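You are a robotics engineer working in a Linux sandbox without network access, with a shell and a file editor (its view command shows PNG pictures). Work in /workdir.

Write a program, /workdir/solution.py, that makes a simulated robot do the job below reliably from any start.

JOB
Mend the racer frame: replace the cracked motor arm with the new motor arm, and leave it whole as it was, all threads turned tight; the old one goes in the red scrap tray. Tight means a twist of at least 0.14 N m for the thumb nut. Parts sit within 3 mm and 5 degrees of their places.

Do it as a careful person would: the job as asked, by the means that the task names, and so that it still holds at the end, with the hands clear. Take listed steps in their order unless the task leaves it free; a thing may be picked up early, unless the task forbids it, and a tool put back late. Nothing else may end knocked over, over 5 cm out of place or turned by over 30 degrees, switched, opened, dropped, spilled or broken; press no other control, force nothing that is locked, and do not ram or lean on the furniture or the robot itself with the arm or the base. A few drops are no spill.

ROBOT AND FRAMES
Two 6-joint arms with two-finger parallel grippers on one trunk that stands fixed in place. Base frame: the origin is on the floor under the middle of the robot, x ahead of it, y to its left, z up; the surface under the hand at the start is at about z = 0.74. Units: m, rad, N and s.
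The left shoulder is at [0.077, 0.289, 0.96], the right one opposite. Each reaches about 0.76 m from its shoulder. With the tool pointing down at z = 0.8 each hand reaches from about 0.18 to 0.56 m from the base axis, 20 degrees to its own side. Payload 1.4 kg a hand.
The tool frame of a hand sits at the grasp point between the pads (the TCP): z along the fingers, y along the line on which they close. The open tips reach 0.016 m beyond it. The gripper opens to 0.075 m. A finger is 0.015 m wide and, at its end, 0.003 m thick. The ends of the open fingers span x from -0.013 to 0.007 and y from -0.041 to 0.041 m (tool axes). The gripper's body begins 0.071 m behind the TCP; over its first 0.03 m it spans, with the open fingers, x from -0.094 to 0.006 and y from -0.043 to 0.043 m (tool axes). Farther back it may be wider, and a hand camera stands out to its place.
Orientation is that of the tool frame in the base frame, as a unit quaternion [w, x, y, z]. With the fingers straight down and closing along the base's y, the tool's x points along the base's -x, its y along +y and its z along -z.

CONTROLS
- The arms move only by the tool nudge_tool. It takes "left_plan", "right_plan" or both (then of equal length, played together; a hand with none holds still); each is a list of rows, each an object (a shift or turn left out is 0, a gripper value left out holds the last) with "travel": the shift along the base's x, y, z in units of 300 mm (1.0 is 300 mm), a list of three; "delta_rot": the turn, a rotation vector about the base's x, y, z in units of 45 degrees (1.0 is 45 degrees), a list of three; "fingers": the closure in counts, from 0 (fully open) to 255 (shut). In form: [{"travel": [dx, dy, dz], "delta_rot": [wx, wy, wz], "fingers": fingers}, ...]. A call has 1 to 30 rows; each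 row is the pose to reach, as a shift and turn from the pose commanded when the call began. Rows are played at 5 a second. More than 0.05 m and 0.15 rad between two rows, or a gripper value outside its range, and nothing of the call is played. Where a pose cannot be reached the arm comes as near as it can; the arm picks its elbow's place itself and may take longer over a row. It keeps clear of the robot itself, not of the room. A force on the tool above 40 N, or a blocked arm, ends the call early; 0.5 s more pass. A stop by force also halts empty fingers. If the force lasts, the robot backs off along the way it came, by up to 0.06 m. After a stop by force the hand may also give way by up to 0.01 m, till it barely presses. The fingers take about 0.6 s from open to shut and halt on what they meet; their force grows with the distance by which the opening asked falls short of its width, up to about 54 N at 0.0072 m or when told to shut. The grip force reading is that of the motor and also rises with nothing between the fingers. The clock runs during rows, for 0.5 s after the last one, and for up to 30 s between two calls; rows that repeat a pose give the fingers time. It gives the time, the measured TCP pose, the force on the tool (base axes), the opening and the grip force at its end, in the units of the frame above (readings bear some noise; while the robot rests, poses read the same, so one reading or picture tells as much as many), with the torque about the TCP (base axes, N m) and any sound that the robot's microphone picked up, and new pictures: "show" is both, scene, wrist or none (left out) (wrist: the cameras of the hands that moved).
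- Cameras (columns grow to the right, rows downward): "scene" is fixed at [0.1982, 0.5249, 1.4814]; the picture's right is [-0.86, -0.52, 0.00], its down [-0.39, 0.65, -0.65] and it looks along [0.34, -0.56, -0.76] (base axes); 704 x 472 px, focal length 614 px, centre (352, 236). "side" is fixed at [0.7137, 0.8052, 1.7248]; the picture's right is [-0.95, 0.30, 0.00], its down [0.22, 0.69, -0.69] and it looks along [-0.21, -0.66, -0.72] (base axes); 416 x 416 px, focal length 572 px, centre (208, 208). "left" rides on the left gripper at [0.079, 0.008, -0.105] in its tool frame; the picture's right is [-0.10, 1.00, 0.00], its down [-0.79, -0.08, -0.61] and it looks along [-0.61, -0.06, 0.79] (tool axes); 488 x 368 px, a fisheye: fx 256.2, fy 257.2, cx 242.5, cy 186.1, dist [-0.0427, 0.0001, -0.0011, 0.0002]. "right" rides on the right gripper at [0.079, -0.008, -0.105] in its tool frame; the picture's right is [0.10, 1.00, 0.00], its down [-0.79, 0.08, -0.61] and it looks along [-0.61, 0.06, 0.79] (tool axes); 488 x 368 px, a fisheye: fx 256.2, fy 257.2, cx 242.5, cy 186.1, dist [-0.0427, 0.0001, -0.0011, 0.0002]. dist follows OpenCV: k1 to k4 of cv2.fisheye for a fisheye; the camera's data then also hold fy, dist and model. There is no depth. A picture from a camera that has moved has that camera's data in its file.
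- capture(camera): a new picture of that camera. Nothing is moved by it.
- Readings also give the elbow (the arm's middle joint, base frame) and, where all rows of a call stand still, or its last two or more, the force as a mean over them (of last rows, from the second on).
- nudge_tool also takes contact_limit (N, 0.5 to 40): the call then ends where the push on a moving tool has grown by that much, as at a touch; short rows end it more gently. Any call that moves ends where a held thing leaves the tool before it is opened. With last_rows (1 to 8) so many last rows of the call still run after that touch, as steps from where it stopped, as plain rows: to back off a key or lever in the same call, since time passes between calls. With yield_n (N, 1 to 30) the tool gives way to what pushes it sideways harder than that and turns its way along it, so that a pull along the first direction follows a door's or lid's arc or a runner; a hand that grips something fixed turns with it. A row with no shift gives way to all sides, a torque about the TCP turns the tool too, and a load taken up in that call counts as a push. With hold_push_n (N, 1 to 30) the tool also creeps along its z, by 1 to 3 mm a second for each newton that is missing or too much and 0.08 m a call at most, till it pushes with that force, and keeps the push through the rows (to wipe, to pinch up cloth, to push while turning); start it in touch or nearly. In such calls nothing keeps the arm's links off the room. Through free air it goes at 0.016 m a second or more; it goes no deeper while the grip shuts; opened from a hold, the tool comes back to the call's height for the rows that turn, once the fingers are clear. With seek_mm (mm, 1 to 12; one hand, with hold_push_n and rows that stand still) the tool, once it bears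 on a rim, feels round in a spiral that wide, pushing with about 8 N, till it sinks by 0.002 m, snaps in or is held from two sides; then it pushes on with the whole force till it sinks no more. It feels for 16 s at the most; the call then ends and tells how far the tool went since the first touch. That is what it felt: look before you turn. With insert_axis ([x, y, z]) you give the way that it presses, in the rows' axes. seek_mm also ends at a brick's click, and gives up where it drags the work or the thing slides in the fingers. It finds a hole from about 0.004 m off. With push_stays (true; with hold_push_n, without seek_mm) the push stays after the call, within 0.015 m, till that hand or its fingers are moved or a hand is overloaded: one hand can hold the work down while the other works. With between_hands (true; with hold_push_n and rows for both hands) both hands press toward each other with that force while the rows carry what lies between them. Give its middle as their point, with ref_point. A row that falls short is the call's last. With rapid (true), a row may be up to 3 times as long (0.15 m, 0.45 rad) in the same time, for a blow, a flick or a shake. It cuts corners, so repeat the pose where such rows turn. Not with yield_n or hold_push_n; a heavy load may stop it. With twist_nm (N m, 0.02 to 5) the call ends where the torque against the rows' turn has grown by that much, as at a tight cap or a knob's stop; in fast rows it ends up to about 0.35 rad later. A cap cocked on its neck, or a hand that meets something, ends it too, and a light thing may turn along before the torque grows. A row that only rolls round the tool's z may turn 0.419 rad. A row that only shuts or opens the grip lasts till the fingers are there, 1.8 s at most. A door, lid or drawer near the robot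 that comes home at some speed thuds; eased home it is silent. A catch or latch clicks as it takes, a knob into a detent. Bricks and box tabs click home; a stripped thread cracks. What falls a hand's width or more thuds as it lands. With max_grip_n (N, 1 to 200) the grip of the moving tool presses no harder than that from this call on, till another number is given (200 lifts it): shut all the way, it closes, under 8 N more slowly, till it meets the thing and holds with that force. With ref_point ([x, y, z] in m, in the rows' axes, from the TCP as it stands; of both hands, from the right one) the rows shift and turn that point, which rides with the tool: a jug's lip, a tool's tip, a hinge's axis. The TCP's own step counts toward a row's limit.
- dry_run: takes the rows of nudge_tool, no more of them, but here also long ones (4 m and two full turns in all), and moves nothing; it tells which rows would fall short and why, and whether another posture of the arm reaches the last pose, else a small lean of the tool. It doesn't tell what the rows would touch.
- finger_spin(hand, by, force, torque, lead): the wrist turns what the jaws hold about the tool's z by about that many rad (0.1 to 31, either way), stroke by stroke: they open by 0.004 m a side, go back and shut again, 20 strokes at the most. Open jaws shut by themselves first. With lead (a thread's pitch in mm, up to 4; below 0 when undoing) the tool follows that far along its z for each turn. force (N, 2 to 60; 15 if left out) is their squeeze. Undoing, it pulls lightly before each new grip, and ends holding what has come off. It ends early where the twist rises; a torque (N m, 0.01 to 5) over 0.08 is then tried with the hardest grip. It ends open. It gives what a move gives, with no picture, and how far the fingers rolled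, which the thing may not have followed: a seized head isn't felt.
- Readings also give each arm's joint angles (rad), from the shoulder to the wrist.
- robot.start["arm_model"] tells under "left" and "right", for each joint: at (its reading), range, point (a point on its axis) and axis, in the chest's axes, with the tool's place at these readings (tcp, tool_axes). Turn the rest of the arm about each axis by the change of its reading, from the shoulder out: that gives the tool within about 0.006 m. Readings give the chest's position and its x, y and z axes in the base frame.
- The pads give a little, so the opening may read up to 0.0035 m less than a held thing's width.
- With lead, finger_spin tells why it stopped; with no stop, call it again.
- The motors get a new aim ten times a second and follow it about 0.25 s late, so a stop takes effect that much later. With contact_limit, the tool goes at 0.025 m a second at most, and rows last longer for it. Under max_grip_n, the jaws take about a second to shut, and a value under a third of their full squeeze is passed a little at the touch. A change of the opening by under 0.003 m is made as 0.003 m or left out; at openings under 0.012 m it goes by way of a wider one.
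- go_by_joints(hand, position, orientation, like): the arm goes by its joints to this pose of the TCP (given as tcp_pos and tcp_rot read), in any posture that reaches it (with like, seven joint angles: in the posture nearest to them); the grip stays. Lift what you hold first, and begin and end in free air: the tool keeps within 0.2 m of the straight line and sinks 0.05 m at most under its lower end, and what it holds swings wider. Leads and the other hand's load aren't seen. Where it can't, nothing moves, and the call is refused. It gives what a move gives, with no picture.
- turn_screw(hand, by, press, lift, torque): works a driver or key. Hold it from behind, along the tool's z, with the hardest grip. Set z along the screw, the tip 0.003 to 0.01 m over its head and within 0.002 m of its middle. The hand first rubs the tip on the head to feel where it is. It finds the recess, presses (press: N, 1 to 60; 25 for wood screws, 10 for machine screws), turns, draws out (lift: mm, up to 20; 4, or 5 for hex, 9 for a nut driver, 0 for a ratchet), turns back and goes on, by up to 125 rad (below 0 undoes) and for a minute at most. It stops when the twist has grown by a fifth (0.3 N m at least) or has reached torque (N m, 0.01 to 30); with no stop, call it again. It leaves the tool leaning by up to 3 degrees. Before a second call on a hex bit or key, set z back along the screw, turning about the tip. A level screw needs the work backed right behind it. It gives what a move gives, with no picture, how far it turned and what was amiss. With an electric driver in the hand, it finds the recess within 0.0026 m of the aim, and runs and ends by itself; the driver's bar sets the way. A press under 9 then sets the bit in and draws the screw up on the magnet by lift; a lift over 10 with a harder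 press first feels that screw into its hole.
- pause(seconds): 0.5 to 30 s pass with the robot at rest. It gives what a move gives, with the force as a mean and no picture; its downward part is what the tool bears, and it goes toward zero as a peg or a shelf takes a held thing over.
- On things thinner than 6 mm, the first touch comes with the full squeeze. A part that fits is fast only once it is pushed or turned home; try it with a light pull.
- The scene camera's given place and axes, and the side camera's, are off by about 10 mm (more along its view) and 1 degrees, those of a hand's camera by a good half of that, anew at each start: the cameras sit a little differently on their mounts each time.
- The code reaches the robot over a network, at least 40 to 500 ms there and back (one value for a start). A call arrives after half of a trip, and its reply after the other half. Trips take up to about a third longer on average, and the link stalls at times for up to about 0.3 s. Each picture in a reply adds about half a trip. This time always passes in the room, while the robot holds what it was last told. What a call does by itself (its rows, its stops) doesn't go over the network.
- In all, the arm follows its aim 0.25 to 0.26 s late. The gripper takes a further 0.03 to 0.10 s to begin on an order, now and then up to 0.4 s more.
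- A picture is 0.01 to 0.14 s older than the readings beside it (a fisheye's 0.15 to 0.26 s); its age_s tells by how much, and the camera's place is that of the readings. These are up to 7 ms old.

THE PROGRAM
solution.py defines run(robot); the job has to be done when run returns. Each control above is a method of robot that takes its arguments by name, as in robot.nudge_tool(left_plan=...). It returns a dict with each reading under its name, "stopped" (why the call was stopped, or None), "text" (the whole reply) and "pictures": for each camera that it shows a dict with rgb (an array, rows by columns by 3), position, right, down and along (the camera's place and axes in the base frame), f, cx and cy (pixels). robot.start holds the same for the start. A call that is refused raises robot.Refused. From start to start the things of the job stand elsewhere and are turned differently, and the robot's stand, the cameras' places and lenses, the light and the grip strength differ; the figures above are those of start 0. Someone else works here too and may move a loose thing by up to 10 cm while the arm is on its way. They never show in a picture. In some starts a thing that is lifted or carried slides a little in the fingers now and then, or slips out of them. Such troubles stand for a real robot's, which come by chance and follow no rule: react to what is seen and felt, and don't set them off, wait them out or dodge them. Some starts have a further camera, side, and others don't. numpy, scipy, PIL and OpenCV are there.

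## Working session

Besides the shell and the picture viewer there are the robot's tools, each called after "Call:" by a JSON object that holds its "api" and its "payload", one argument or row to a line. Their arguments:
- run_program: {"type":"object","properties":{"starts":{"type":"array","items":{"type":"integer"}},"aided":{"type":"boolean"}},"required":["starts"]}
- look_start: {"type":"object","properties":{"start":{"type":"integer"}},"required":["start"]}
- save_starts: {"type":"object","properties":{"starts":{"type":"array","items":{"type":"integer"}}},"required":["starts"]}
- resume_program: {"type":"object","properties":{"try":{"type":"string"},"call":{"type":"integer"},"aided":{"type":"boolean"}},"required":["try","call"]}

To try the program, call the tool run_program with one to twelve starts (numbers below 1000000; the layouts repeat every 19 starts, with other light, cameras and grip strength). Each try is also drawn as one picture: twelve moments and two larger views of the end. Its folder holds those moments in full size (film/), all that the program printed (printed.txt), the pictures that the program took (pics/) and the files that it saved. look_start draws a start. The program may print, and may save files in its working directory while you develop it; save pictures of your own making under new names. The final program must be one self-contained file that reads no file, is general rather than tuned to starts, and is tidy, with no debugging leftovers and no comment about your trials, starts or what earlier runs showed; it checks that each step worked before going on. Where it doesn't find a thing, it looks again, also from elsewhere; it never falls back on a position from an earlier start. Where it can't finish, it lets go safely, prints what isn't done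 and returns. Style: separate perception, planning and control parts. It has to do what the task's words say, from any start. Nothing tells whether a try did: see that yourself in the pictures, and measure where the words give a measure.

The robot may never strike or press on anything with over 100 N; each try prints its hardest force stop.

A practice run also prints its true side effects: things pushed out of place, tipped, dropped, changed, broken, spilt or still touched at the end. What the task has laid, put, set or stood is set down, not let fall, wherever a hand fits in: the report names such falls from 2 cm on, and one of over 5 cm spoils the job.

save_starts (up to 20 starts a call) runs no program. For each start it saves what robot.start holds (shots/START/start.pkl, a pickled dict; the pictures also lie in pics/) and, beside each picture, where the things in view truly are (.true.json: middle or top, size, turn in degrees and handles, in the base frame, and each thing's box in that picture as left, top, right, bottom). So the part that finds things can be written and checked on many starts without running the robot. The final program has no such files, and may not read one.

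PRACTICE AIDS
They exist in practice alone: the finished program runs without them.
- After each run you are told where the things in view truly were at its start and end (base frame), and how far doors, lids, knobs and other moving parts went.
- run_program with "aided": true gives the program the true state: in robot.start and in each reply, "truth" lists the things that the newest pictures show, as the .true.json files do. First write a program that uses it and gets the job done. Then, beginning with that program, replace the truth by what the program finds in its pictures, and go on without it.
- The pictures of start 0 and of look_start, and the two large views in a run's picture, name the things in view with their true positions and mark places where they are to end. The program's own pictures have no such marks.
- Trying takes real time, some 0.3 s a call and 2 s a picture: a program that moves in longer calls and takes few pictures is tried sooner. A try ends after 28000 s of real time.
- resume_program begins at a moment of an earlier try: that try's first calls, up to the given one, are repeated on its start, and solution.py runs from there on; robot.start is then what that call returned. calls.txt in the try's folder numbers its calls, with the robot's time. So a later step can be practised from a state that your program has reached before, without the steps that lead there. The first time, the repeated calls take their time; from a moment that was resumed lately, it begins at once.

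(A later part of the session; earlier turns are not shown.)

View /workdir/v/s.png

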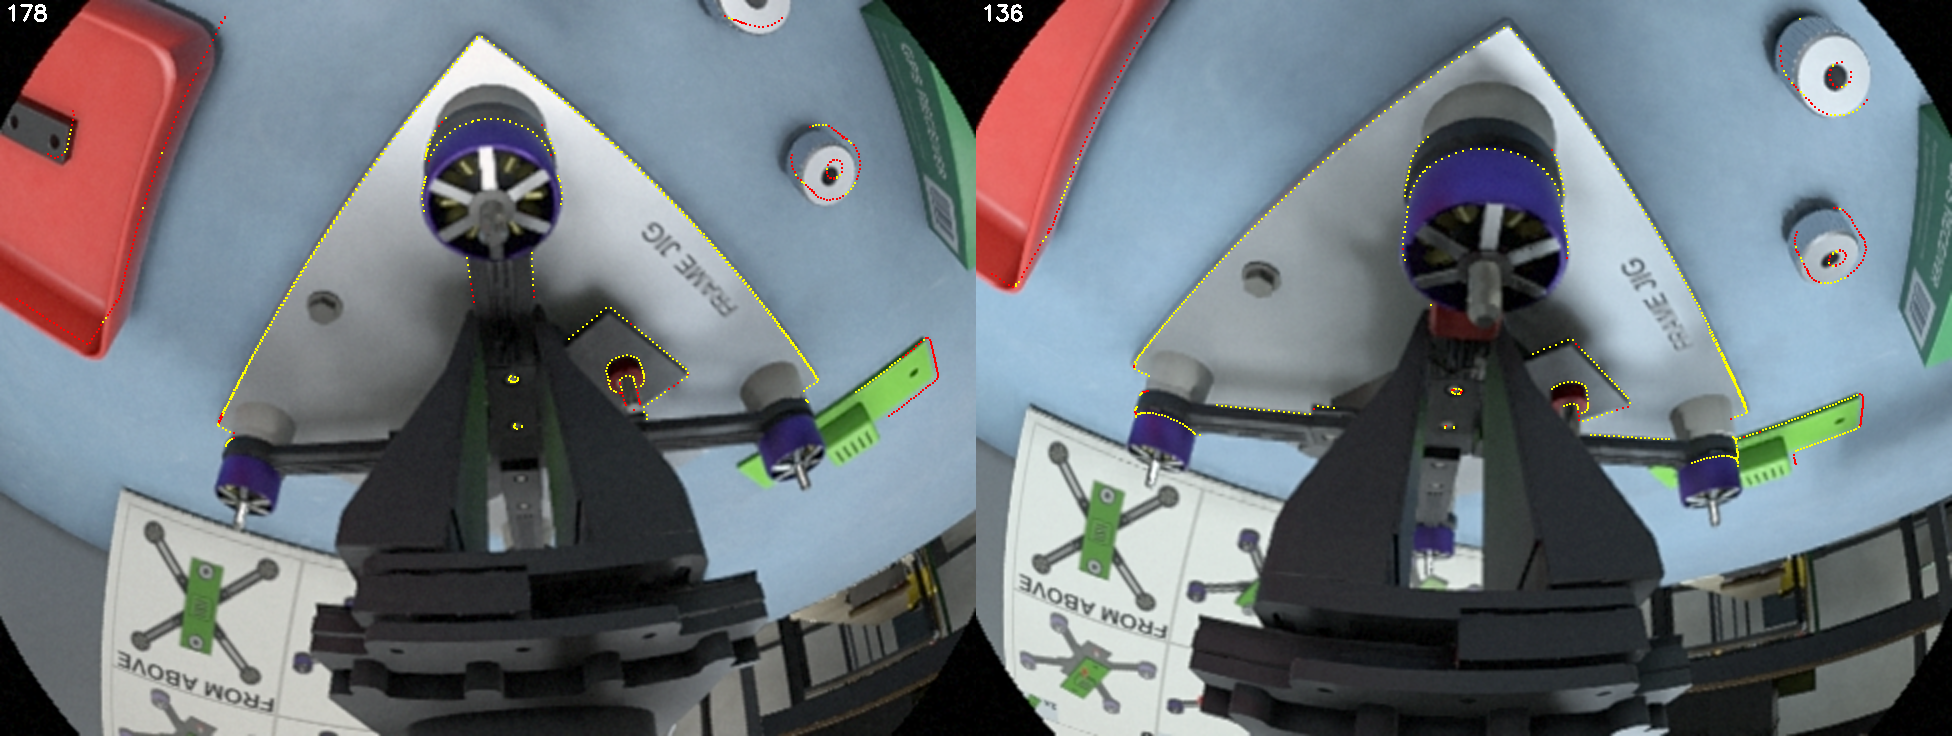

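```bash
cd /workdir/runs; ls 010_start3 009_start3 | head -40; cut -c1-200 010_start3/printed.txt | tail -75
```

```text
009_start3:
calls.txt
film
film.png
log.pkl
pics
printed.txt
solution.py

010_start3:
calls.txt
film
film.png
log.pkl
pics
printed.txt
solution.py
calib 0.925531914893617
calib 0.92
0.8357843137254902
[82] [-2.1   0.44 -1.78 -0.01  0.2  -0.07] F [-0.5, -0.1, -0.6] T [-0.04, -0.01, -0.02] w 20.8 g 22
[83] [-0.23  1.32 -0.65  0.1  -0.24  0.12] F [1.1, -0.3, -0.6] T [0.01, -0.01, 0.01] w 20.8 g 22
[84] [-2.64  1.13 -2.81  0.16  0.37  0.05] F [0.3, 0.5, 1.0] T [0.02, 0.03, -0.01] w 20.8 g 22
[85] [-0.2   0.51 -1.57  0.21 -0.05  0.  ] F [-0.3, -0.6, 0.6] T [-0.01, 0.02, -0.02] w 20.8 g 22
[([0.341, 0.296, 0.752], -94.0, 0), ([0.532, 0.15, 0.781], -90.0, 0)]
[87] [ 2.45  0.59  0.11  0.11 -0.25  0.02] F [0.8, 0.1, -1.3] T [0.05, -0.03, 0.04] w 33.8 g 0
[88] [ 1.07  0.5  -1.17 -0.05 -0.03  0.08] F [0.4, 0.0, -1.4] T [0.02, -0.07, 0.01] w 33.8 g 0
[([0.341, 0.296, 0.748], -94.0, 0), ([0.532, 0.15, 0.781], -90.0, 0)]
[89]  fit 0.79 611 err [ 1.08 -0.37  0.12  0.51 -0.08  0.46]
[90]  fit 0.76 554 err [ 0.13 -0.92  1.77  0.45  0.09 -0.11]
[91]  fit 0.79 521 err [-0.1  -0.9   1.29  0.4  -0.16 -0.15]
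0 [([0.341, 0.296, 0.748], -94.0, 0), ([0.533, 0.151, 0.781], 46.0, 1)] F [-0.8, 0.2, 1.9] T [-0.08, -0.11, -0.05] w 20.8 g 37
1 [([0.341, 0.296, 0.748], -94.0, 0), ([0.532, 0.15, 0.782], -179.0, 1)] F [0.7, 1.1, 1.6] T [-0.04, -0.05, -0.06] w 20.3 g 37
2 [([0.341, 0.296, 0.748], -94.0, 0), ([0.532, 0.15, 0.782], -45.0, 1)] F [-3.2, 1.6, -0.1] T [-0.1, -0.1, -0.05] w 20.8 g 38
3 [([0.341, 0.296, 0.748], -94.0, 0), ([0.532, 0.15, 0.782], 90.0, 0)] F [-2.5, 1.9, 0.6] T [-0.09, -0.08, -0.04] w 20.3 g 38
4 [([0.341, 0.296, 0.748], -94.0, 0), ([0.532, 0.15, 0.783], -134.0, 0)] F [-3.6, 1.4, 0.2] T [-0.05, -0.09, -0.06] w 20.8 g 38
5 [([0.341, 0.296, 0.748], -94.0, 0), ([0.532, 0.15, 0.783], 1.0, 0)] F [-3.2, 1.6, 0.5] T [-0.06, -0.09, -0.05] w 20.3 g 35
6 [([0.341, 0.296, 0.748], -94.0, 0), ([0.532, 0.149, 0.784], 136.0, 1)] F [-2.5, 2.0, 0.0] T [-0.06, -0.09, -0.03] w 20.8 g 38
7 [([0.341, 0.296, 0.748], -94.0, 0), ([0.532, 0.149, 0.784], -89.0, 0)] F [-2.0, 1.2, -0.9] T [-0.06, -0.1, -0.05] w 20.3 g 38
8 [([0.341, 0.296, 0.748], -94.0, 0), ([0.532, 0.15, 0.784], 47.0, 0)] F [-3.3, 1.1, 0.9] T [-0.03, -0.09, -0.05] w 20.8 g 34
9 [([0.341, 0.296, 0.748], -94.0, 0), ([0.532, 0.15, 0.785], -178.0, 1)] F [-2.9, 1.4, 0.4] T [-0.07, -0.15, -0.01] w 20.3 g 36
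10 [([0.341, 0.296, 0.748], -94.0, 0), ([0.532, 0.15, 0.785], -43.0, 1)] F [-0.6, 1.2, 2.9] T [-0.09, -0.07, -0.04] w 20.8 g 37
11 [([0.341, 0.296, 0.748], -94.0, 0), ([0.532, 0.15, 0.785], 93.0, 1)] F [3.0, -0.4, 1.3] T [-0.06, -0.03, -0.01] w 20.3 g 38
12 [([0.341, 0.296, 0.748], -94.0, 0), ([0.532, 0.15, 0.786], -131.0, 1)] F [-2.6, 1.9, 0.5] T [-0.07, -0.12, -0.06] w 20.8 g 34
13 [([0.341, 0.296, 0.748], -94.0, 0), ([0.532, 0.149, 0.786], 4.0, 0)] F [-4.3, 2.3, -0.4] T [-0.05, -0.15, -0.04] w 20.5 g 38
14 [([0.341, 0.296, 0.748], -94.0, 0), ([0.532, 0.15, 0.787], 139.0, 0)] F [-2.7, 2.6, 0.2] T [-0.08, -0.11, -0.02] w 20.8 g 38
15 [([0.341, 0.296, 0.748], -94.0, 0), ([0.531, 0.15, 0.787], -86.0, 1)] F [-2.2, 1.3, 2.8] T [-0.04, -0.05, 0.03] w 20.5 g 38
16 [([0.341, 0.296, 0.748], -94.0, 0), ([0.532, 0.15, 0.788], 55.0, 1)] F [-0.2, 0.6, -0.3] T [-0.01, -0.02, -0.01] w 20.5 g 37
17 [([0.341, 0.296, 0.748], -94.0, 0), ([0.532, 0.149, 0.787], -169.0, 1)] F [-0.5, 0.7, 0.8] T [-0.04, 0.0, 0.02] w 20.8 g 38
[127] [-1.13  2.28 -2.83  0.39  0.34  0.13] F [3.3, -1.2, -0.5] T [0.03, 0.0, -0.01] w 20.8 g 38
[128] [-0.97  2.62 -6.96  0.41  0.35  0.03] F [2.3, -1.4, -0.9] T [0.01, -0.03, -0.03] w 20.8 g 38
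[129] [-1.87  1.42 -7.35  0.4   0.67  0.01] F [2.2, -0.6, 0.1] T [0.02, 0.0, 0.05] w 20.8 g 38
[130] [-1.28  0.4  -2.31  0.22  0.41 -0.03] F [2.7, -0.5, 0.1] T [0.03, 0.06, 0.06] w 20.8 g 38
[131] [-1.88  0.36 -2.67  0.27  0.41 -0.37] F [-0.8, 0.4, 0.5] T [0.0, 0.01, -0.01] w 20.8 g 38
[132] [-1.88 -0.03 -1.9   0.11  0.52 -0.04] F [-0.9, -0.4, 1.0] T [0.03, 0.02, -0.03] w 20.8 g 38
[([0.341, 0.296, 0.748], -94.0, 0), ([0.372, 0.323, 0.751], 145.0, 0)]
[134] [-0.98 -1.08  0.05  0.11  0.06 -0.15] F [0.5, 0.0, -1.6] T [0.0, -0.04, -0.01] w 33.8 g 0
[135] [-1.79  0.12 -1.42  0.2   0.18  0.09] F [-0.1, -0.7, -1.3] T [0.01, -0.07, -0.03] w 33.8 g 0
[([0.341, 0.296, 0.748], -94.0, 0), ([0.372, 0.323, 0.748], 145.0, 0)]
[136]  fit 0.89 507 err [-1.58 -0.57 -0.44  0.23  0.52 -0.1 ]
[137]  fit 0.79 442 err [-1.59 -0.81 -2.15  0.26  0.47 -0.05]
[138]  fit 0.76 364 err [-0.51 -1.12 -1.58  0.12 -0.03  0.01]
F [0.5, 0.9, 0.6] T [0.01, -0.01, -0.02] w 29.4 g 28 [([0.48, 0.149, 0.779], -90.0, 0)]
[140] [-0.8   0.14 -3.92  0.06  0.27 -0.06] F [-0.7, -0.2, -0.2] T [-0.02, -0.05, 0.02] w 29.4 g 28
[([0.479, 0.149, 0.781], -90.0, 0), ([0.48, 0.149, 0.763], -90.0, 0)]
[141] [-0.97  0.19 -6.55  0.16  0.37 -0.15] F [0.8, -0.7, -0.4] T [-0.02, 0.0, 0.01] w 29.4 g 28
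[([0.479, 0.15, 0.783], -90.0, 1), ([0.48, 0.149, 0.763], -90.0, 0)]
[142] [-1.01  0.94 -6.19  0.25  0.59 -0.13] F [1.7, -0.8, -0.1] T [0.03, 0.05, 0.02] w 29.4 g 28
[([0.478, 0.15, 0.794], -90.0, 1), ([0.48, 0.149, 0.763], -90.0, 0)]
[143] [-0.54  0.86 -4.86  0.1   0.23 -0.11] F [0.4, 0.6, -0.6] T [0.01, -0.02, 0.02] w 29.4 g 28
[([0.479, 0.149, 0.829], -90.0, 1), ([0.48, 0.149, 0.763], -90.0, 0)]
[144] [-2.99 -0.42 -2.5  -0.15  0.57  0.09] F [-1.6, -1.3, -0.9] T [0.03, 0.0, -0.01] w 29.4 g 28
[145] [-2.19 -0.52 -2.57 -0.02  0.46 -0.13] F [1.2, -0.1, 0.1] T [-0.03, 0.04, 0.02] w 29.4 g 28
[146] [-1.35 -0.28 -2.43  0.1   0.22 -0.11] F [0.6, 1.0, -0.5] T [0.01, -0.01, 0.0] w 29.4 g 28
[([0.377, 0.415, 0.751], -90.0, 1)]
[148] [-1.01  0.62 -2.4   0.07  0.11  0.12] F [-0.5, -0.4, -1.4] T [0.02, 0.01, 0.04] w 50.2 g 0
[149] [-1.19 -0.21 -2.79  0.08  0.11  0.  ] F [0.1, 0.4, -0.7] T [0.02, -0.01, 0.0] w 50.2 g 0
[([0.377, 0.415, 0.75], -90.0, 0)]
[150] [-0.26 -0.04 -1.57 -0.13 -0.19 -0.42] F [-2.6, 0.0, 0.0] T [-0.03, -0.03, 0.01] w 74.9 g 0
[151] [-3.3   0.26 -6.46 -0.09  0.48 -0.04] F [2.1, 0.1, -1.3] T [-0.06, 0.02, 0.02] w 74.9 g 0
[152] [ 0.34 -0.55  0.32 -0.18 -0.   -0.2 ] F [-2.1, 0.8, 0.0] T [0.0, -0.01, -0.03] w 74.9 g 0
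[153] [-0.53 -3.23 -0.36 -0.17  0.01 -0.2 ] F [-3.0, 0.6, -0.4] T [-0.02, 0.01, 0.05] w 74.9 g 0
[154] [-1.34  1.26 -4.39  0.12  0.49 -0.35] F [2.5, -0.8, -0.9] T [0.03, 0.02, -0.04] w 74.9 g 0
[155] [-3.46  1.49 -5.86  0.25  0.75  0.01] F [3.5, -1.5, 0.1] T [0.01, 0.03, 0.02] w 74.9 g 0
[156] [-1.8   0.92 -5.17  0.12  0.32 -0.13] F [4.0, -1.6, -0.1] T [0.01, 0.01, 0.03] w 74.9 g 0
[157] [-0.37  0.31 -2.77 -0.08  0.14  0.28] F [1.0, -0.6, -0.8] T [-0.01, 0.0, 0.01] w 74.9 g 0
[158] [ 0.07 -0.51 -2.51 -0.01 -0.31 -0.58] F [1.0, -0.5, 0.0] T [0.03, 0.08, 0.01] w 54.9 g 0
[159] [ 0.25  1.21 -4.08  0.08  0.09 -0.08] F [-0.1, -0.2, -0.4] T [-0.02, -0.01, 0.02] w 74.9 g 0
```

```bash
cd /workdir/runs; for r in 005_start3 006_start3 008_start3 009_start3; do echo "== $r $(wc -l < $r/printed.txt)"; grep -n "^def run" -A45 $r/solution.py | grep -ci "re-\|rethread\|back on"; done; sed -n '/^def run/,$p' 008_start3/solution.py | head -60; cut -c1-170 008_start3/printed.txt | tail -42
```

```text
== 005_start3 26
0
== 006_start3 59
0
== 008_start3 45
0
== 009_start3 75
0
def run(robot):
    robot,B,L,R=rebuild(robot,'/workdir/runs/006_start3/log.pkl',72)
    try:
        nut=B.nuts[0]; nut.seat=flat_pose(-52*MM,0,39*MM); nut.frame=B.jig@nut.seat; lean=15*DEG; y0,y1=-55*DEG,40*DEG
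        tip=nut.frame[:3,3]+(0,0,0.004)
        f=B.sight_jig(L,L.view(),16); f=B.sight_jig(L,L.view()); print(f.share)
        servo(B,L,pad_pose(tip,y0,lean),1,step=0.01)
        L.grip(0.0,6,max_grip_n=25,show='wrist'); rep(L,'gripped')
        nut.seated=False
        for dz in (0.004,0.012,0.03):
            servo(B,L,pad_pose(tip+(0,0,dz),y0,lean),1,step=0.004); rep(L,'up')
        servo(B,L,pad_pose(tip+(0,0,0.012),y1,lean),2); rep(L,'over')
        servo(B,L,pad_pose(tip+(0,0,0.004),y1,lean),1,step=0.003); rep(L,'near')
        servo(B,L,pad_pose(tip+(0,0,-0.001),y1,lean),1,step=0.002); rep(L,'on')
        for k in range(27):
            dz=-min(k*95/360,6)*MM
            rows=L.rows_along(stroke(L,tip+(0,0,dz-0.001),y1,y0,lean,-0.00026,0.125),0.0)
            L.play([(L.aim_joints,0.0)]*5+rows+rows[-1:],max_grip_n=12,show='wrist' if k<4 or k>20 else None); rep(L,'cw %d'%k)
            rows=L.rows_along(stroke(L,tip+(0,0,dz),y0,y1,lean,0),0.032)
            L.play([(L.aim_joints,0.032)]*2+rows+rows[-1:])
    finally: robot.save()
[75]  fit 0.79 528 err [ 0.23  1.77 -2.72  0.1   0.18  0.52]
[76] gripped [([0.429, 0.15, 0.787], -93.0, 0)] [([0.48, 0.15, 0.763], -90.0, 0)] F [1.5, -0.6, 0.3] T [-0.01, 0.01, -0.01] w 20.8 g 22 yaw -54.6
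[77]  fit 0.78 484 err [-2.23  1.56 -2.65  0.11  0.34  0.35]
[77] up [([0.426, 0.15, 0.791], -93.0, 0)] [([0.48, 0.15, 0.763], -90.0, 0)] F [0.0, -0.4, -1.2] T [0.0, 0.0, 0.01] w 20.8 g 22 yaw -54.6
[78]  fit 0.80 595 err [-1.39  1.56 -2.72  0.13  0.33  0.08]
[78] up [([0.427, 0.15, 0.799], -93.0, 0)] [([0.48, 0.15, 0.763], -90.0, 0)] F [-0.5, 0.2, -0.6] T [-0.03, -0.01, 0.01] w 20.8 g 22 yaw -54.9
[79]  fit 0.84 677 err [-1.4   1.58 -2.34  0.33  0.56  0.05]
[79] up [([0.427, 0.15, 0.817], -93.0, 1)] [([0.48, 0.15, 0.763], -90.0, 0)] F [2.0, -0.8, -0.4] T [0.02, 0.01, -0.02] w 20.8 g 22 yaw -54.9
[80]  fit 0.66 407 err [-1.11 -2.45  0.49 -0.04  0.18 -0.04]
[81]  fit 0.68 425 err [-1.47 -2.26 -0.82  0.08  0.14 -0.24]
[81] over [([0.428, 0.147, 0.8], 1.0, 1)] [([0.48, 0.15, 0.763], -90.0, 0)] F [1.2, -0.6, -0.5] T [0.0, -0.02, 0.02] w 20.8 g 22 yaw 39.7
[82]  fit 0.66 396 err [ 0.15  0.13 -0.58  0.05  0.02  0.02]
[82] near [([0.43, 0.15, 0.793], 1.0, 1)] [([0.48, 0.15, 0.763], -90.0, 0)] F [-0.8, 1.0, 0.0] T [0.01, 0.0, 0.01] w 20.8 g 22 yaw 40.0
[83]  fit 0.65 379 err [-1.58  0.6  -0.99  0.15  0.23  0.13]
[83] on [([0.428, 0.15, 0.787], 1.0, 0)] [([0.48, 0.15, 0.763], -90.0, 0)] F [-0.6, -0.1, -1.2] T [0.0, -0.08, 0.01] w 20.8 g 22 yaw 40.1
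[84] cw 0 [([0.428, 0.151, 0.787], -95.0, 0)] [([0.48, 0.15, 0.763], -90.0, 0)] F [-2.8, -0.1, -0.1] T [0.03, -0.11, 0.01] w 21.1 g 13 yaw -55.3
[86] cw 1 [([0.428, 0.149, 0.786], 170.0, 0)] [([0.48, 0.15, 0.763], -90.0, 0)] F [-1.9, 0.1, 0.8] T [0.02, -0.11, 0.0] w 20.8 g 16 yaw -55.0
[88] cw 2 [([0.428, 0.149, 0.786], 79.0, 0)] [([0.48, 0.15, 0.763], -90.0, 0)] F [-1.8, 0.4, 0.5] T [0.04, -0.1, 0.02] w 20.8 g 12 yaw -55.1
[90] cw 3 [([0.428, 0.15, 0.786], -11.0, 0)] [([0.48, 0.15, 0.763], -90.0, 0)] F [-1.3, 1.0, 0.2] T [0.03, -0.06, 0.04] w 20.8 g 10 yaw -54.7
[92] cw 4 [([0.428, 0.149, 0.786], -101.0, 0)] [([0.48, 0.149, 0.763], -90.0, 0)] F [-2.8, 0.6, -0.4] T [0.01, -0.03, 0.07] w 20.8 g 11 yaw -55.1
[94] cw 5 [([0.428, 0.15, 0.785], 169.0, 0)] [([0.48, 0.15, 0.763], -90.0, 0)] F [-1.0, 0.2, -0.3] T [-0.01, -0.05, 0.05] w 20.8 g 11 yaw -55.0
[96] cw 6 [([0.429, 0.149, 0.785], 79.0, 0)] [([0.481, 0.149, 0.763], -90.0, 0)] F [-1.6, 0.3, 1.1] T [0.04, -0.05, 0.05] w 20.8 g 11 yaw -55.0
[98] cw 7 [([0.429, 0.149, 0.785], -11.0, 0)] [([0.481, 0.149, 0.763], -90.0, 0)] F [-1.5, -0.2, 1.1] T [0.01, -0.06, 0.05] w 20.8 g 15 yaw -55.0
[100] cw 8 [([0.428, 0.15, 0.785], -101.0, 0)] [([0.48, 0.15, 0.763], -90.0, 0)] F [-1.8, -0.1, 0.1] T [0.01, -0.14, 0.08] w 20.8 g 11 yaw -55.0
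[102] cw 9 [([0.428, 0.15, 0.784], 169.0, 0)] [([0.48, 0.149, 0.763], -90.0, 0)] F [-1.4, -0.4, 2.0] T [-0.02, -0.05, 0.0] w 20.8 g 11 yaw -55.2
[104] cw 10 [([0.428, 0.15, 0.784], 80.0, 0)] [([0.48, 0.149, 0.763], -90.0, 0)] F [-2.7, -0.2, 0.6] T [-0.02, -0.06, 0.02] w 20.8 g 11 yaw -55.1
[106] cw 11 [([0.428, 0.15, 0.784], -11.0, 0)] [([0.48, 0.15, 0.763], -90.0, 0)] F [-3.9, 0.1, 1.4] T [-0.01, -0.16, 0.06] w 20.8 g 11 yaw -55.1
[108] cw 12 [([0.428, 0.15, 0.784], -101.0, 0)] [([0.48, 0.15, 0.763], -90.0, 0)] F [-1.6, 0.3, -0.6] T [0.06, -0.07, 0.03] w 20.8 g 11 yaw -55.1
[110] cw 13 [([0.429, 0.15, 0.783], 169.0, 0)] [([0.48, 0.149, 0.763], -90.0, 0)] F [-3.8, 0.4, 0.6] T [0.04, -0.08, 0.08] w 20.8 g 11 yaw -55.0
[112] cw 14 [([0.428, 0.15, 0.783], 79.0, 0)] [([0.48, 0.149, 0.763], -90.0, 0)] F [-1.6, 0.2, 0.0] T [0.04, -0.09, 0.01] w 20.8 g 10 yaw -55.1
[114] cw 15 [([0.428, 0.15, 0.783], -11.0, 0)] [([0.48, 0.149, 0.763], -90.0, 0)] F [-2.5, 0.9, 1.7] T [0.0, -0.02, 0.0] w 20.8 g 10 yaw -55.0
[116] cw 16 [([0.428, 0.149, 0.783], -100.0, 0)] [([0.48, 0.149, 0.763], -90.0, 0)] F [-2.1, 0.3, 0.2] T [0.03, -0.08, 0.01] w 20.8 g 11 yaw -55.0
[118] cw 17 [([0.428, 0.149, 0.782], 169.0, 0)] [([0.48, 0.149, 0.763], -90.0, 0)] F [-2.1, 0.3, 0.5] T [0.0, -0.07, 0.01] w 20.8 g 11 yaw -55.3
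[120] cw 18 [([0.428, 0.15, 0.782], 79.0, 0)] [([0.48, 0.15, 0.763], -90.0, 0)] F [-2.7, -0.5, 0.2] T [0.0, -0.08, 0.02] w 20.8 g 11 yaw -55.1
[122] cw 19 [([0.428, 0.149, 0.782], -11.0, 0)] [([0.48, 0.149, 0.763], -90.0, 0)] F [-2.0, 1.3, -0.3] T [-0.04, -0.08, 0.01] w 20.8 g 10 yaw -55.1
[124] cw 20 [([0.428, 0.15, 0.782], -101.0, 0)] [([0.48, 0.15, 0.763], -90.0, 0)] F [-2.9, -0.2, 0.0] T [0.02, -0.07, 0.01] w 20.8 g 11 yaw -55.2
[126] cw 21 [([0.428, 0.149, 0.781], 168.0, 0)] [([0.48, 0.15, 0.763], -89.0, 0)] F [-1.9, 0.1, 0.2] T [-0.02, -0.1, 0.02] w 20.8 g 12 yaw -55.0
[128] cw 22 [([0.428, 0.149, 0.781], 79.0, 0)] [([0.48, 0.15, 0.763], -89.0, 0)] F [-2.0, 0.4, 1.7] T [0.05, -0.04, 0.02] w 20.8 g 11 yaw -55.1
[130] cw 23 [([0.428, 0.151, 0.781], -9.0, 0)] [([0.48, 0.15, 0.763], -91.0, 0)] F [-2.5, 1.4, 0.3] T [0.05, -0.06, 0.09] w 20.8 g 11 yaw -54.7
[132] cw 24 [([0.428, 0.151, 0.781], -25.0, 0)] [([0.48, 0.15, 0.763], -91.0, 0)] F [-1.9, -0.4, 0.0] T [0.0, -0.06, 0.06] w 21.3 g 10 yaw -54.7
[134] cw 25 [([0.428, 0.151, 0.781], -29.0, 0)] [([0.48, 0.15, 0.763], -91.0, 0)] F [-2.4, 0.5, 0.8] T [0.03, -0.07, 0.07] w 21.3 g 11 yaw -54.6
[136] cw 26 [([0.428, 0.151, 0.781], -42.0, 0)] [([0.48, 0.15, 0.763], -91.0, 0)] F [-1.3, 0.5, 1.2] T [-0.04, -0.04, 0.01] w 21.1 g 9 yaw -54.8
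```

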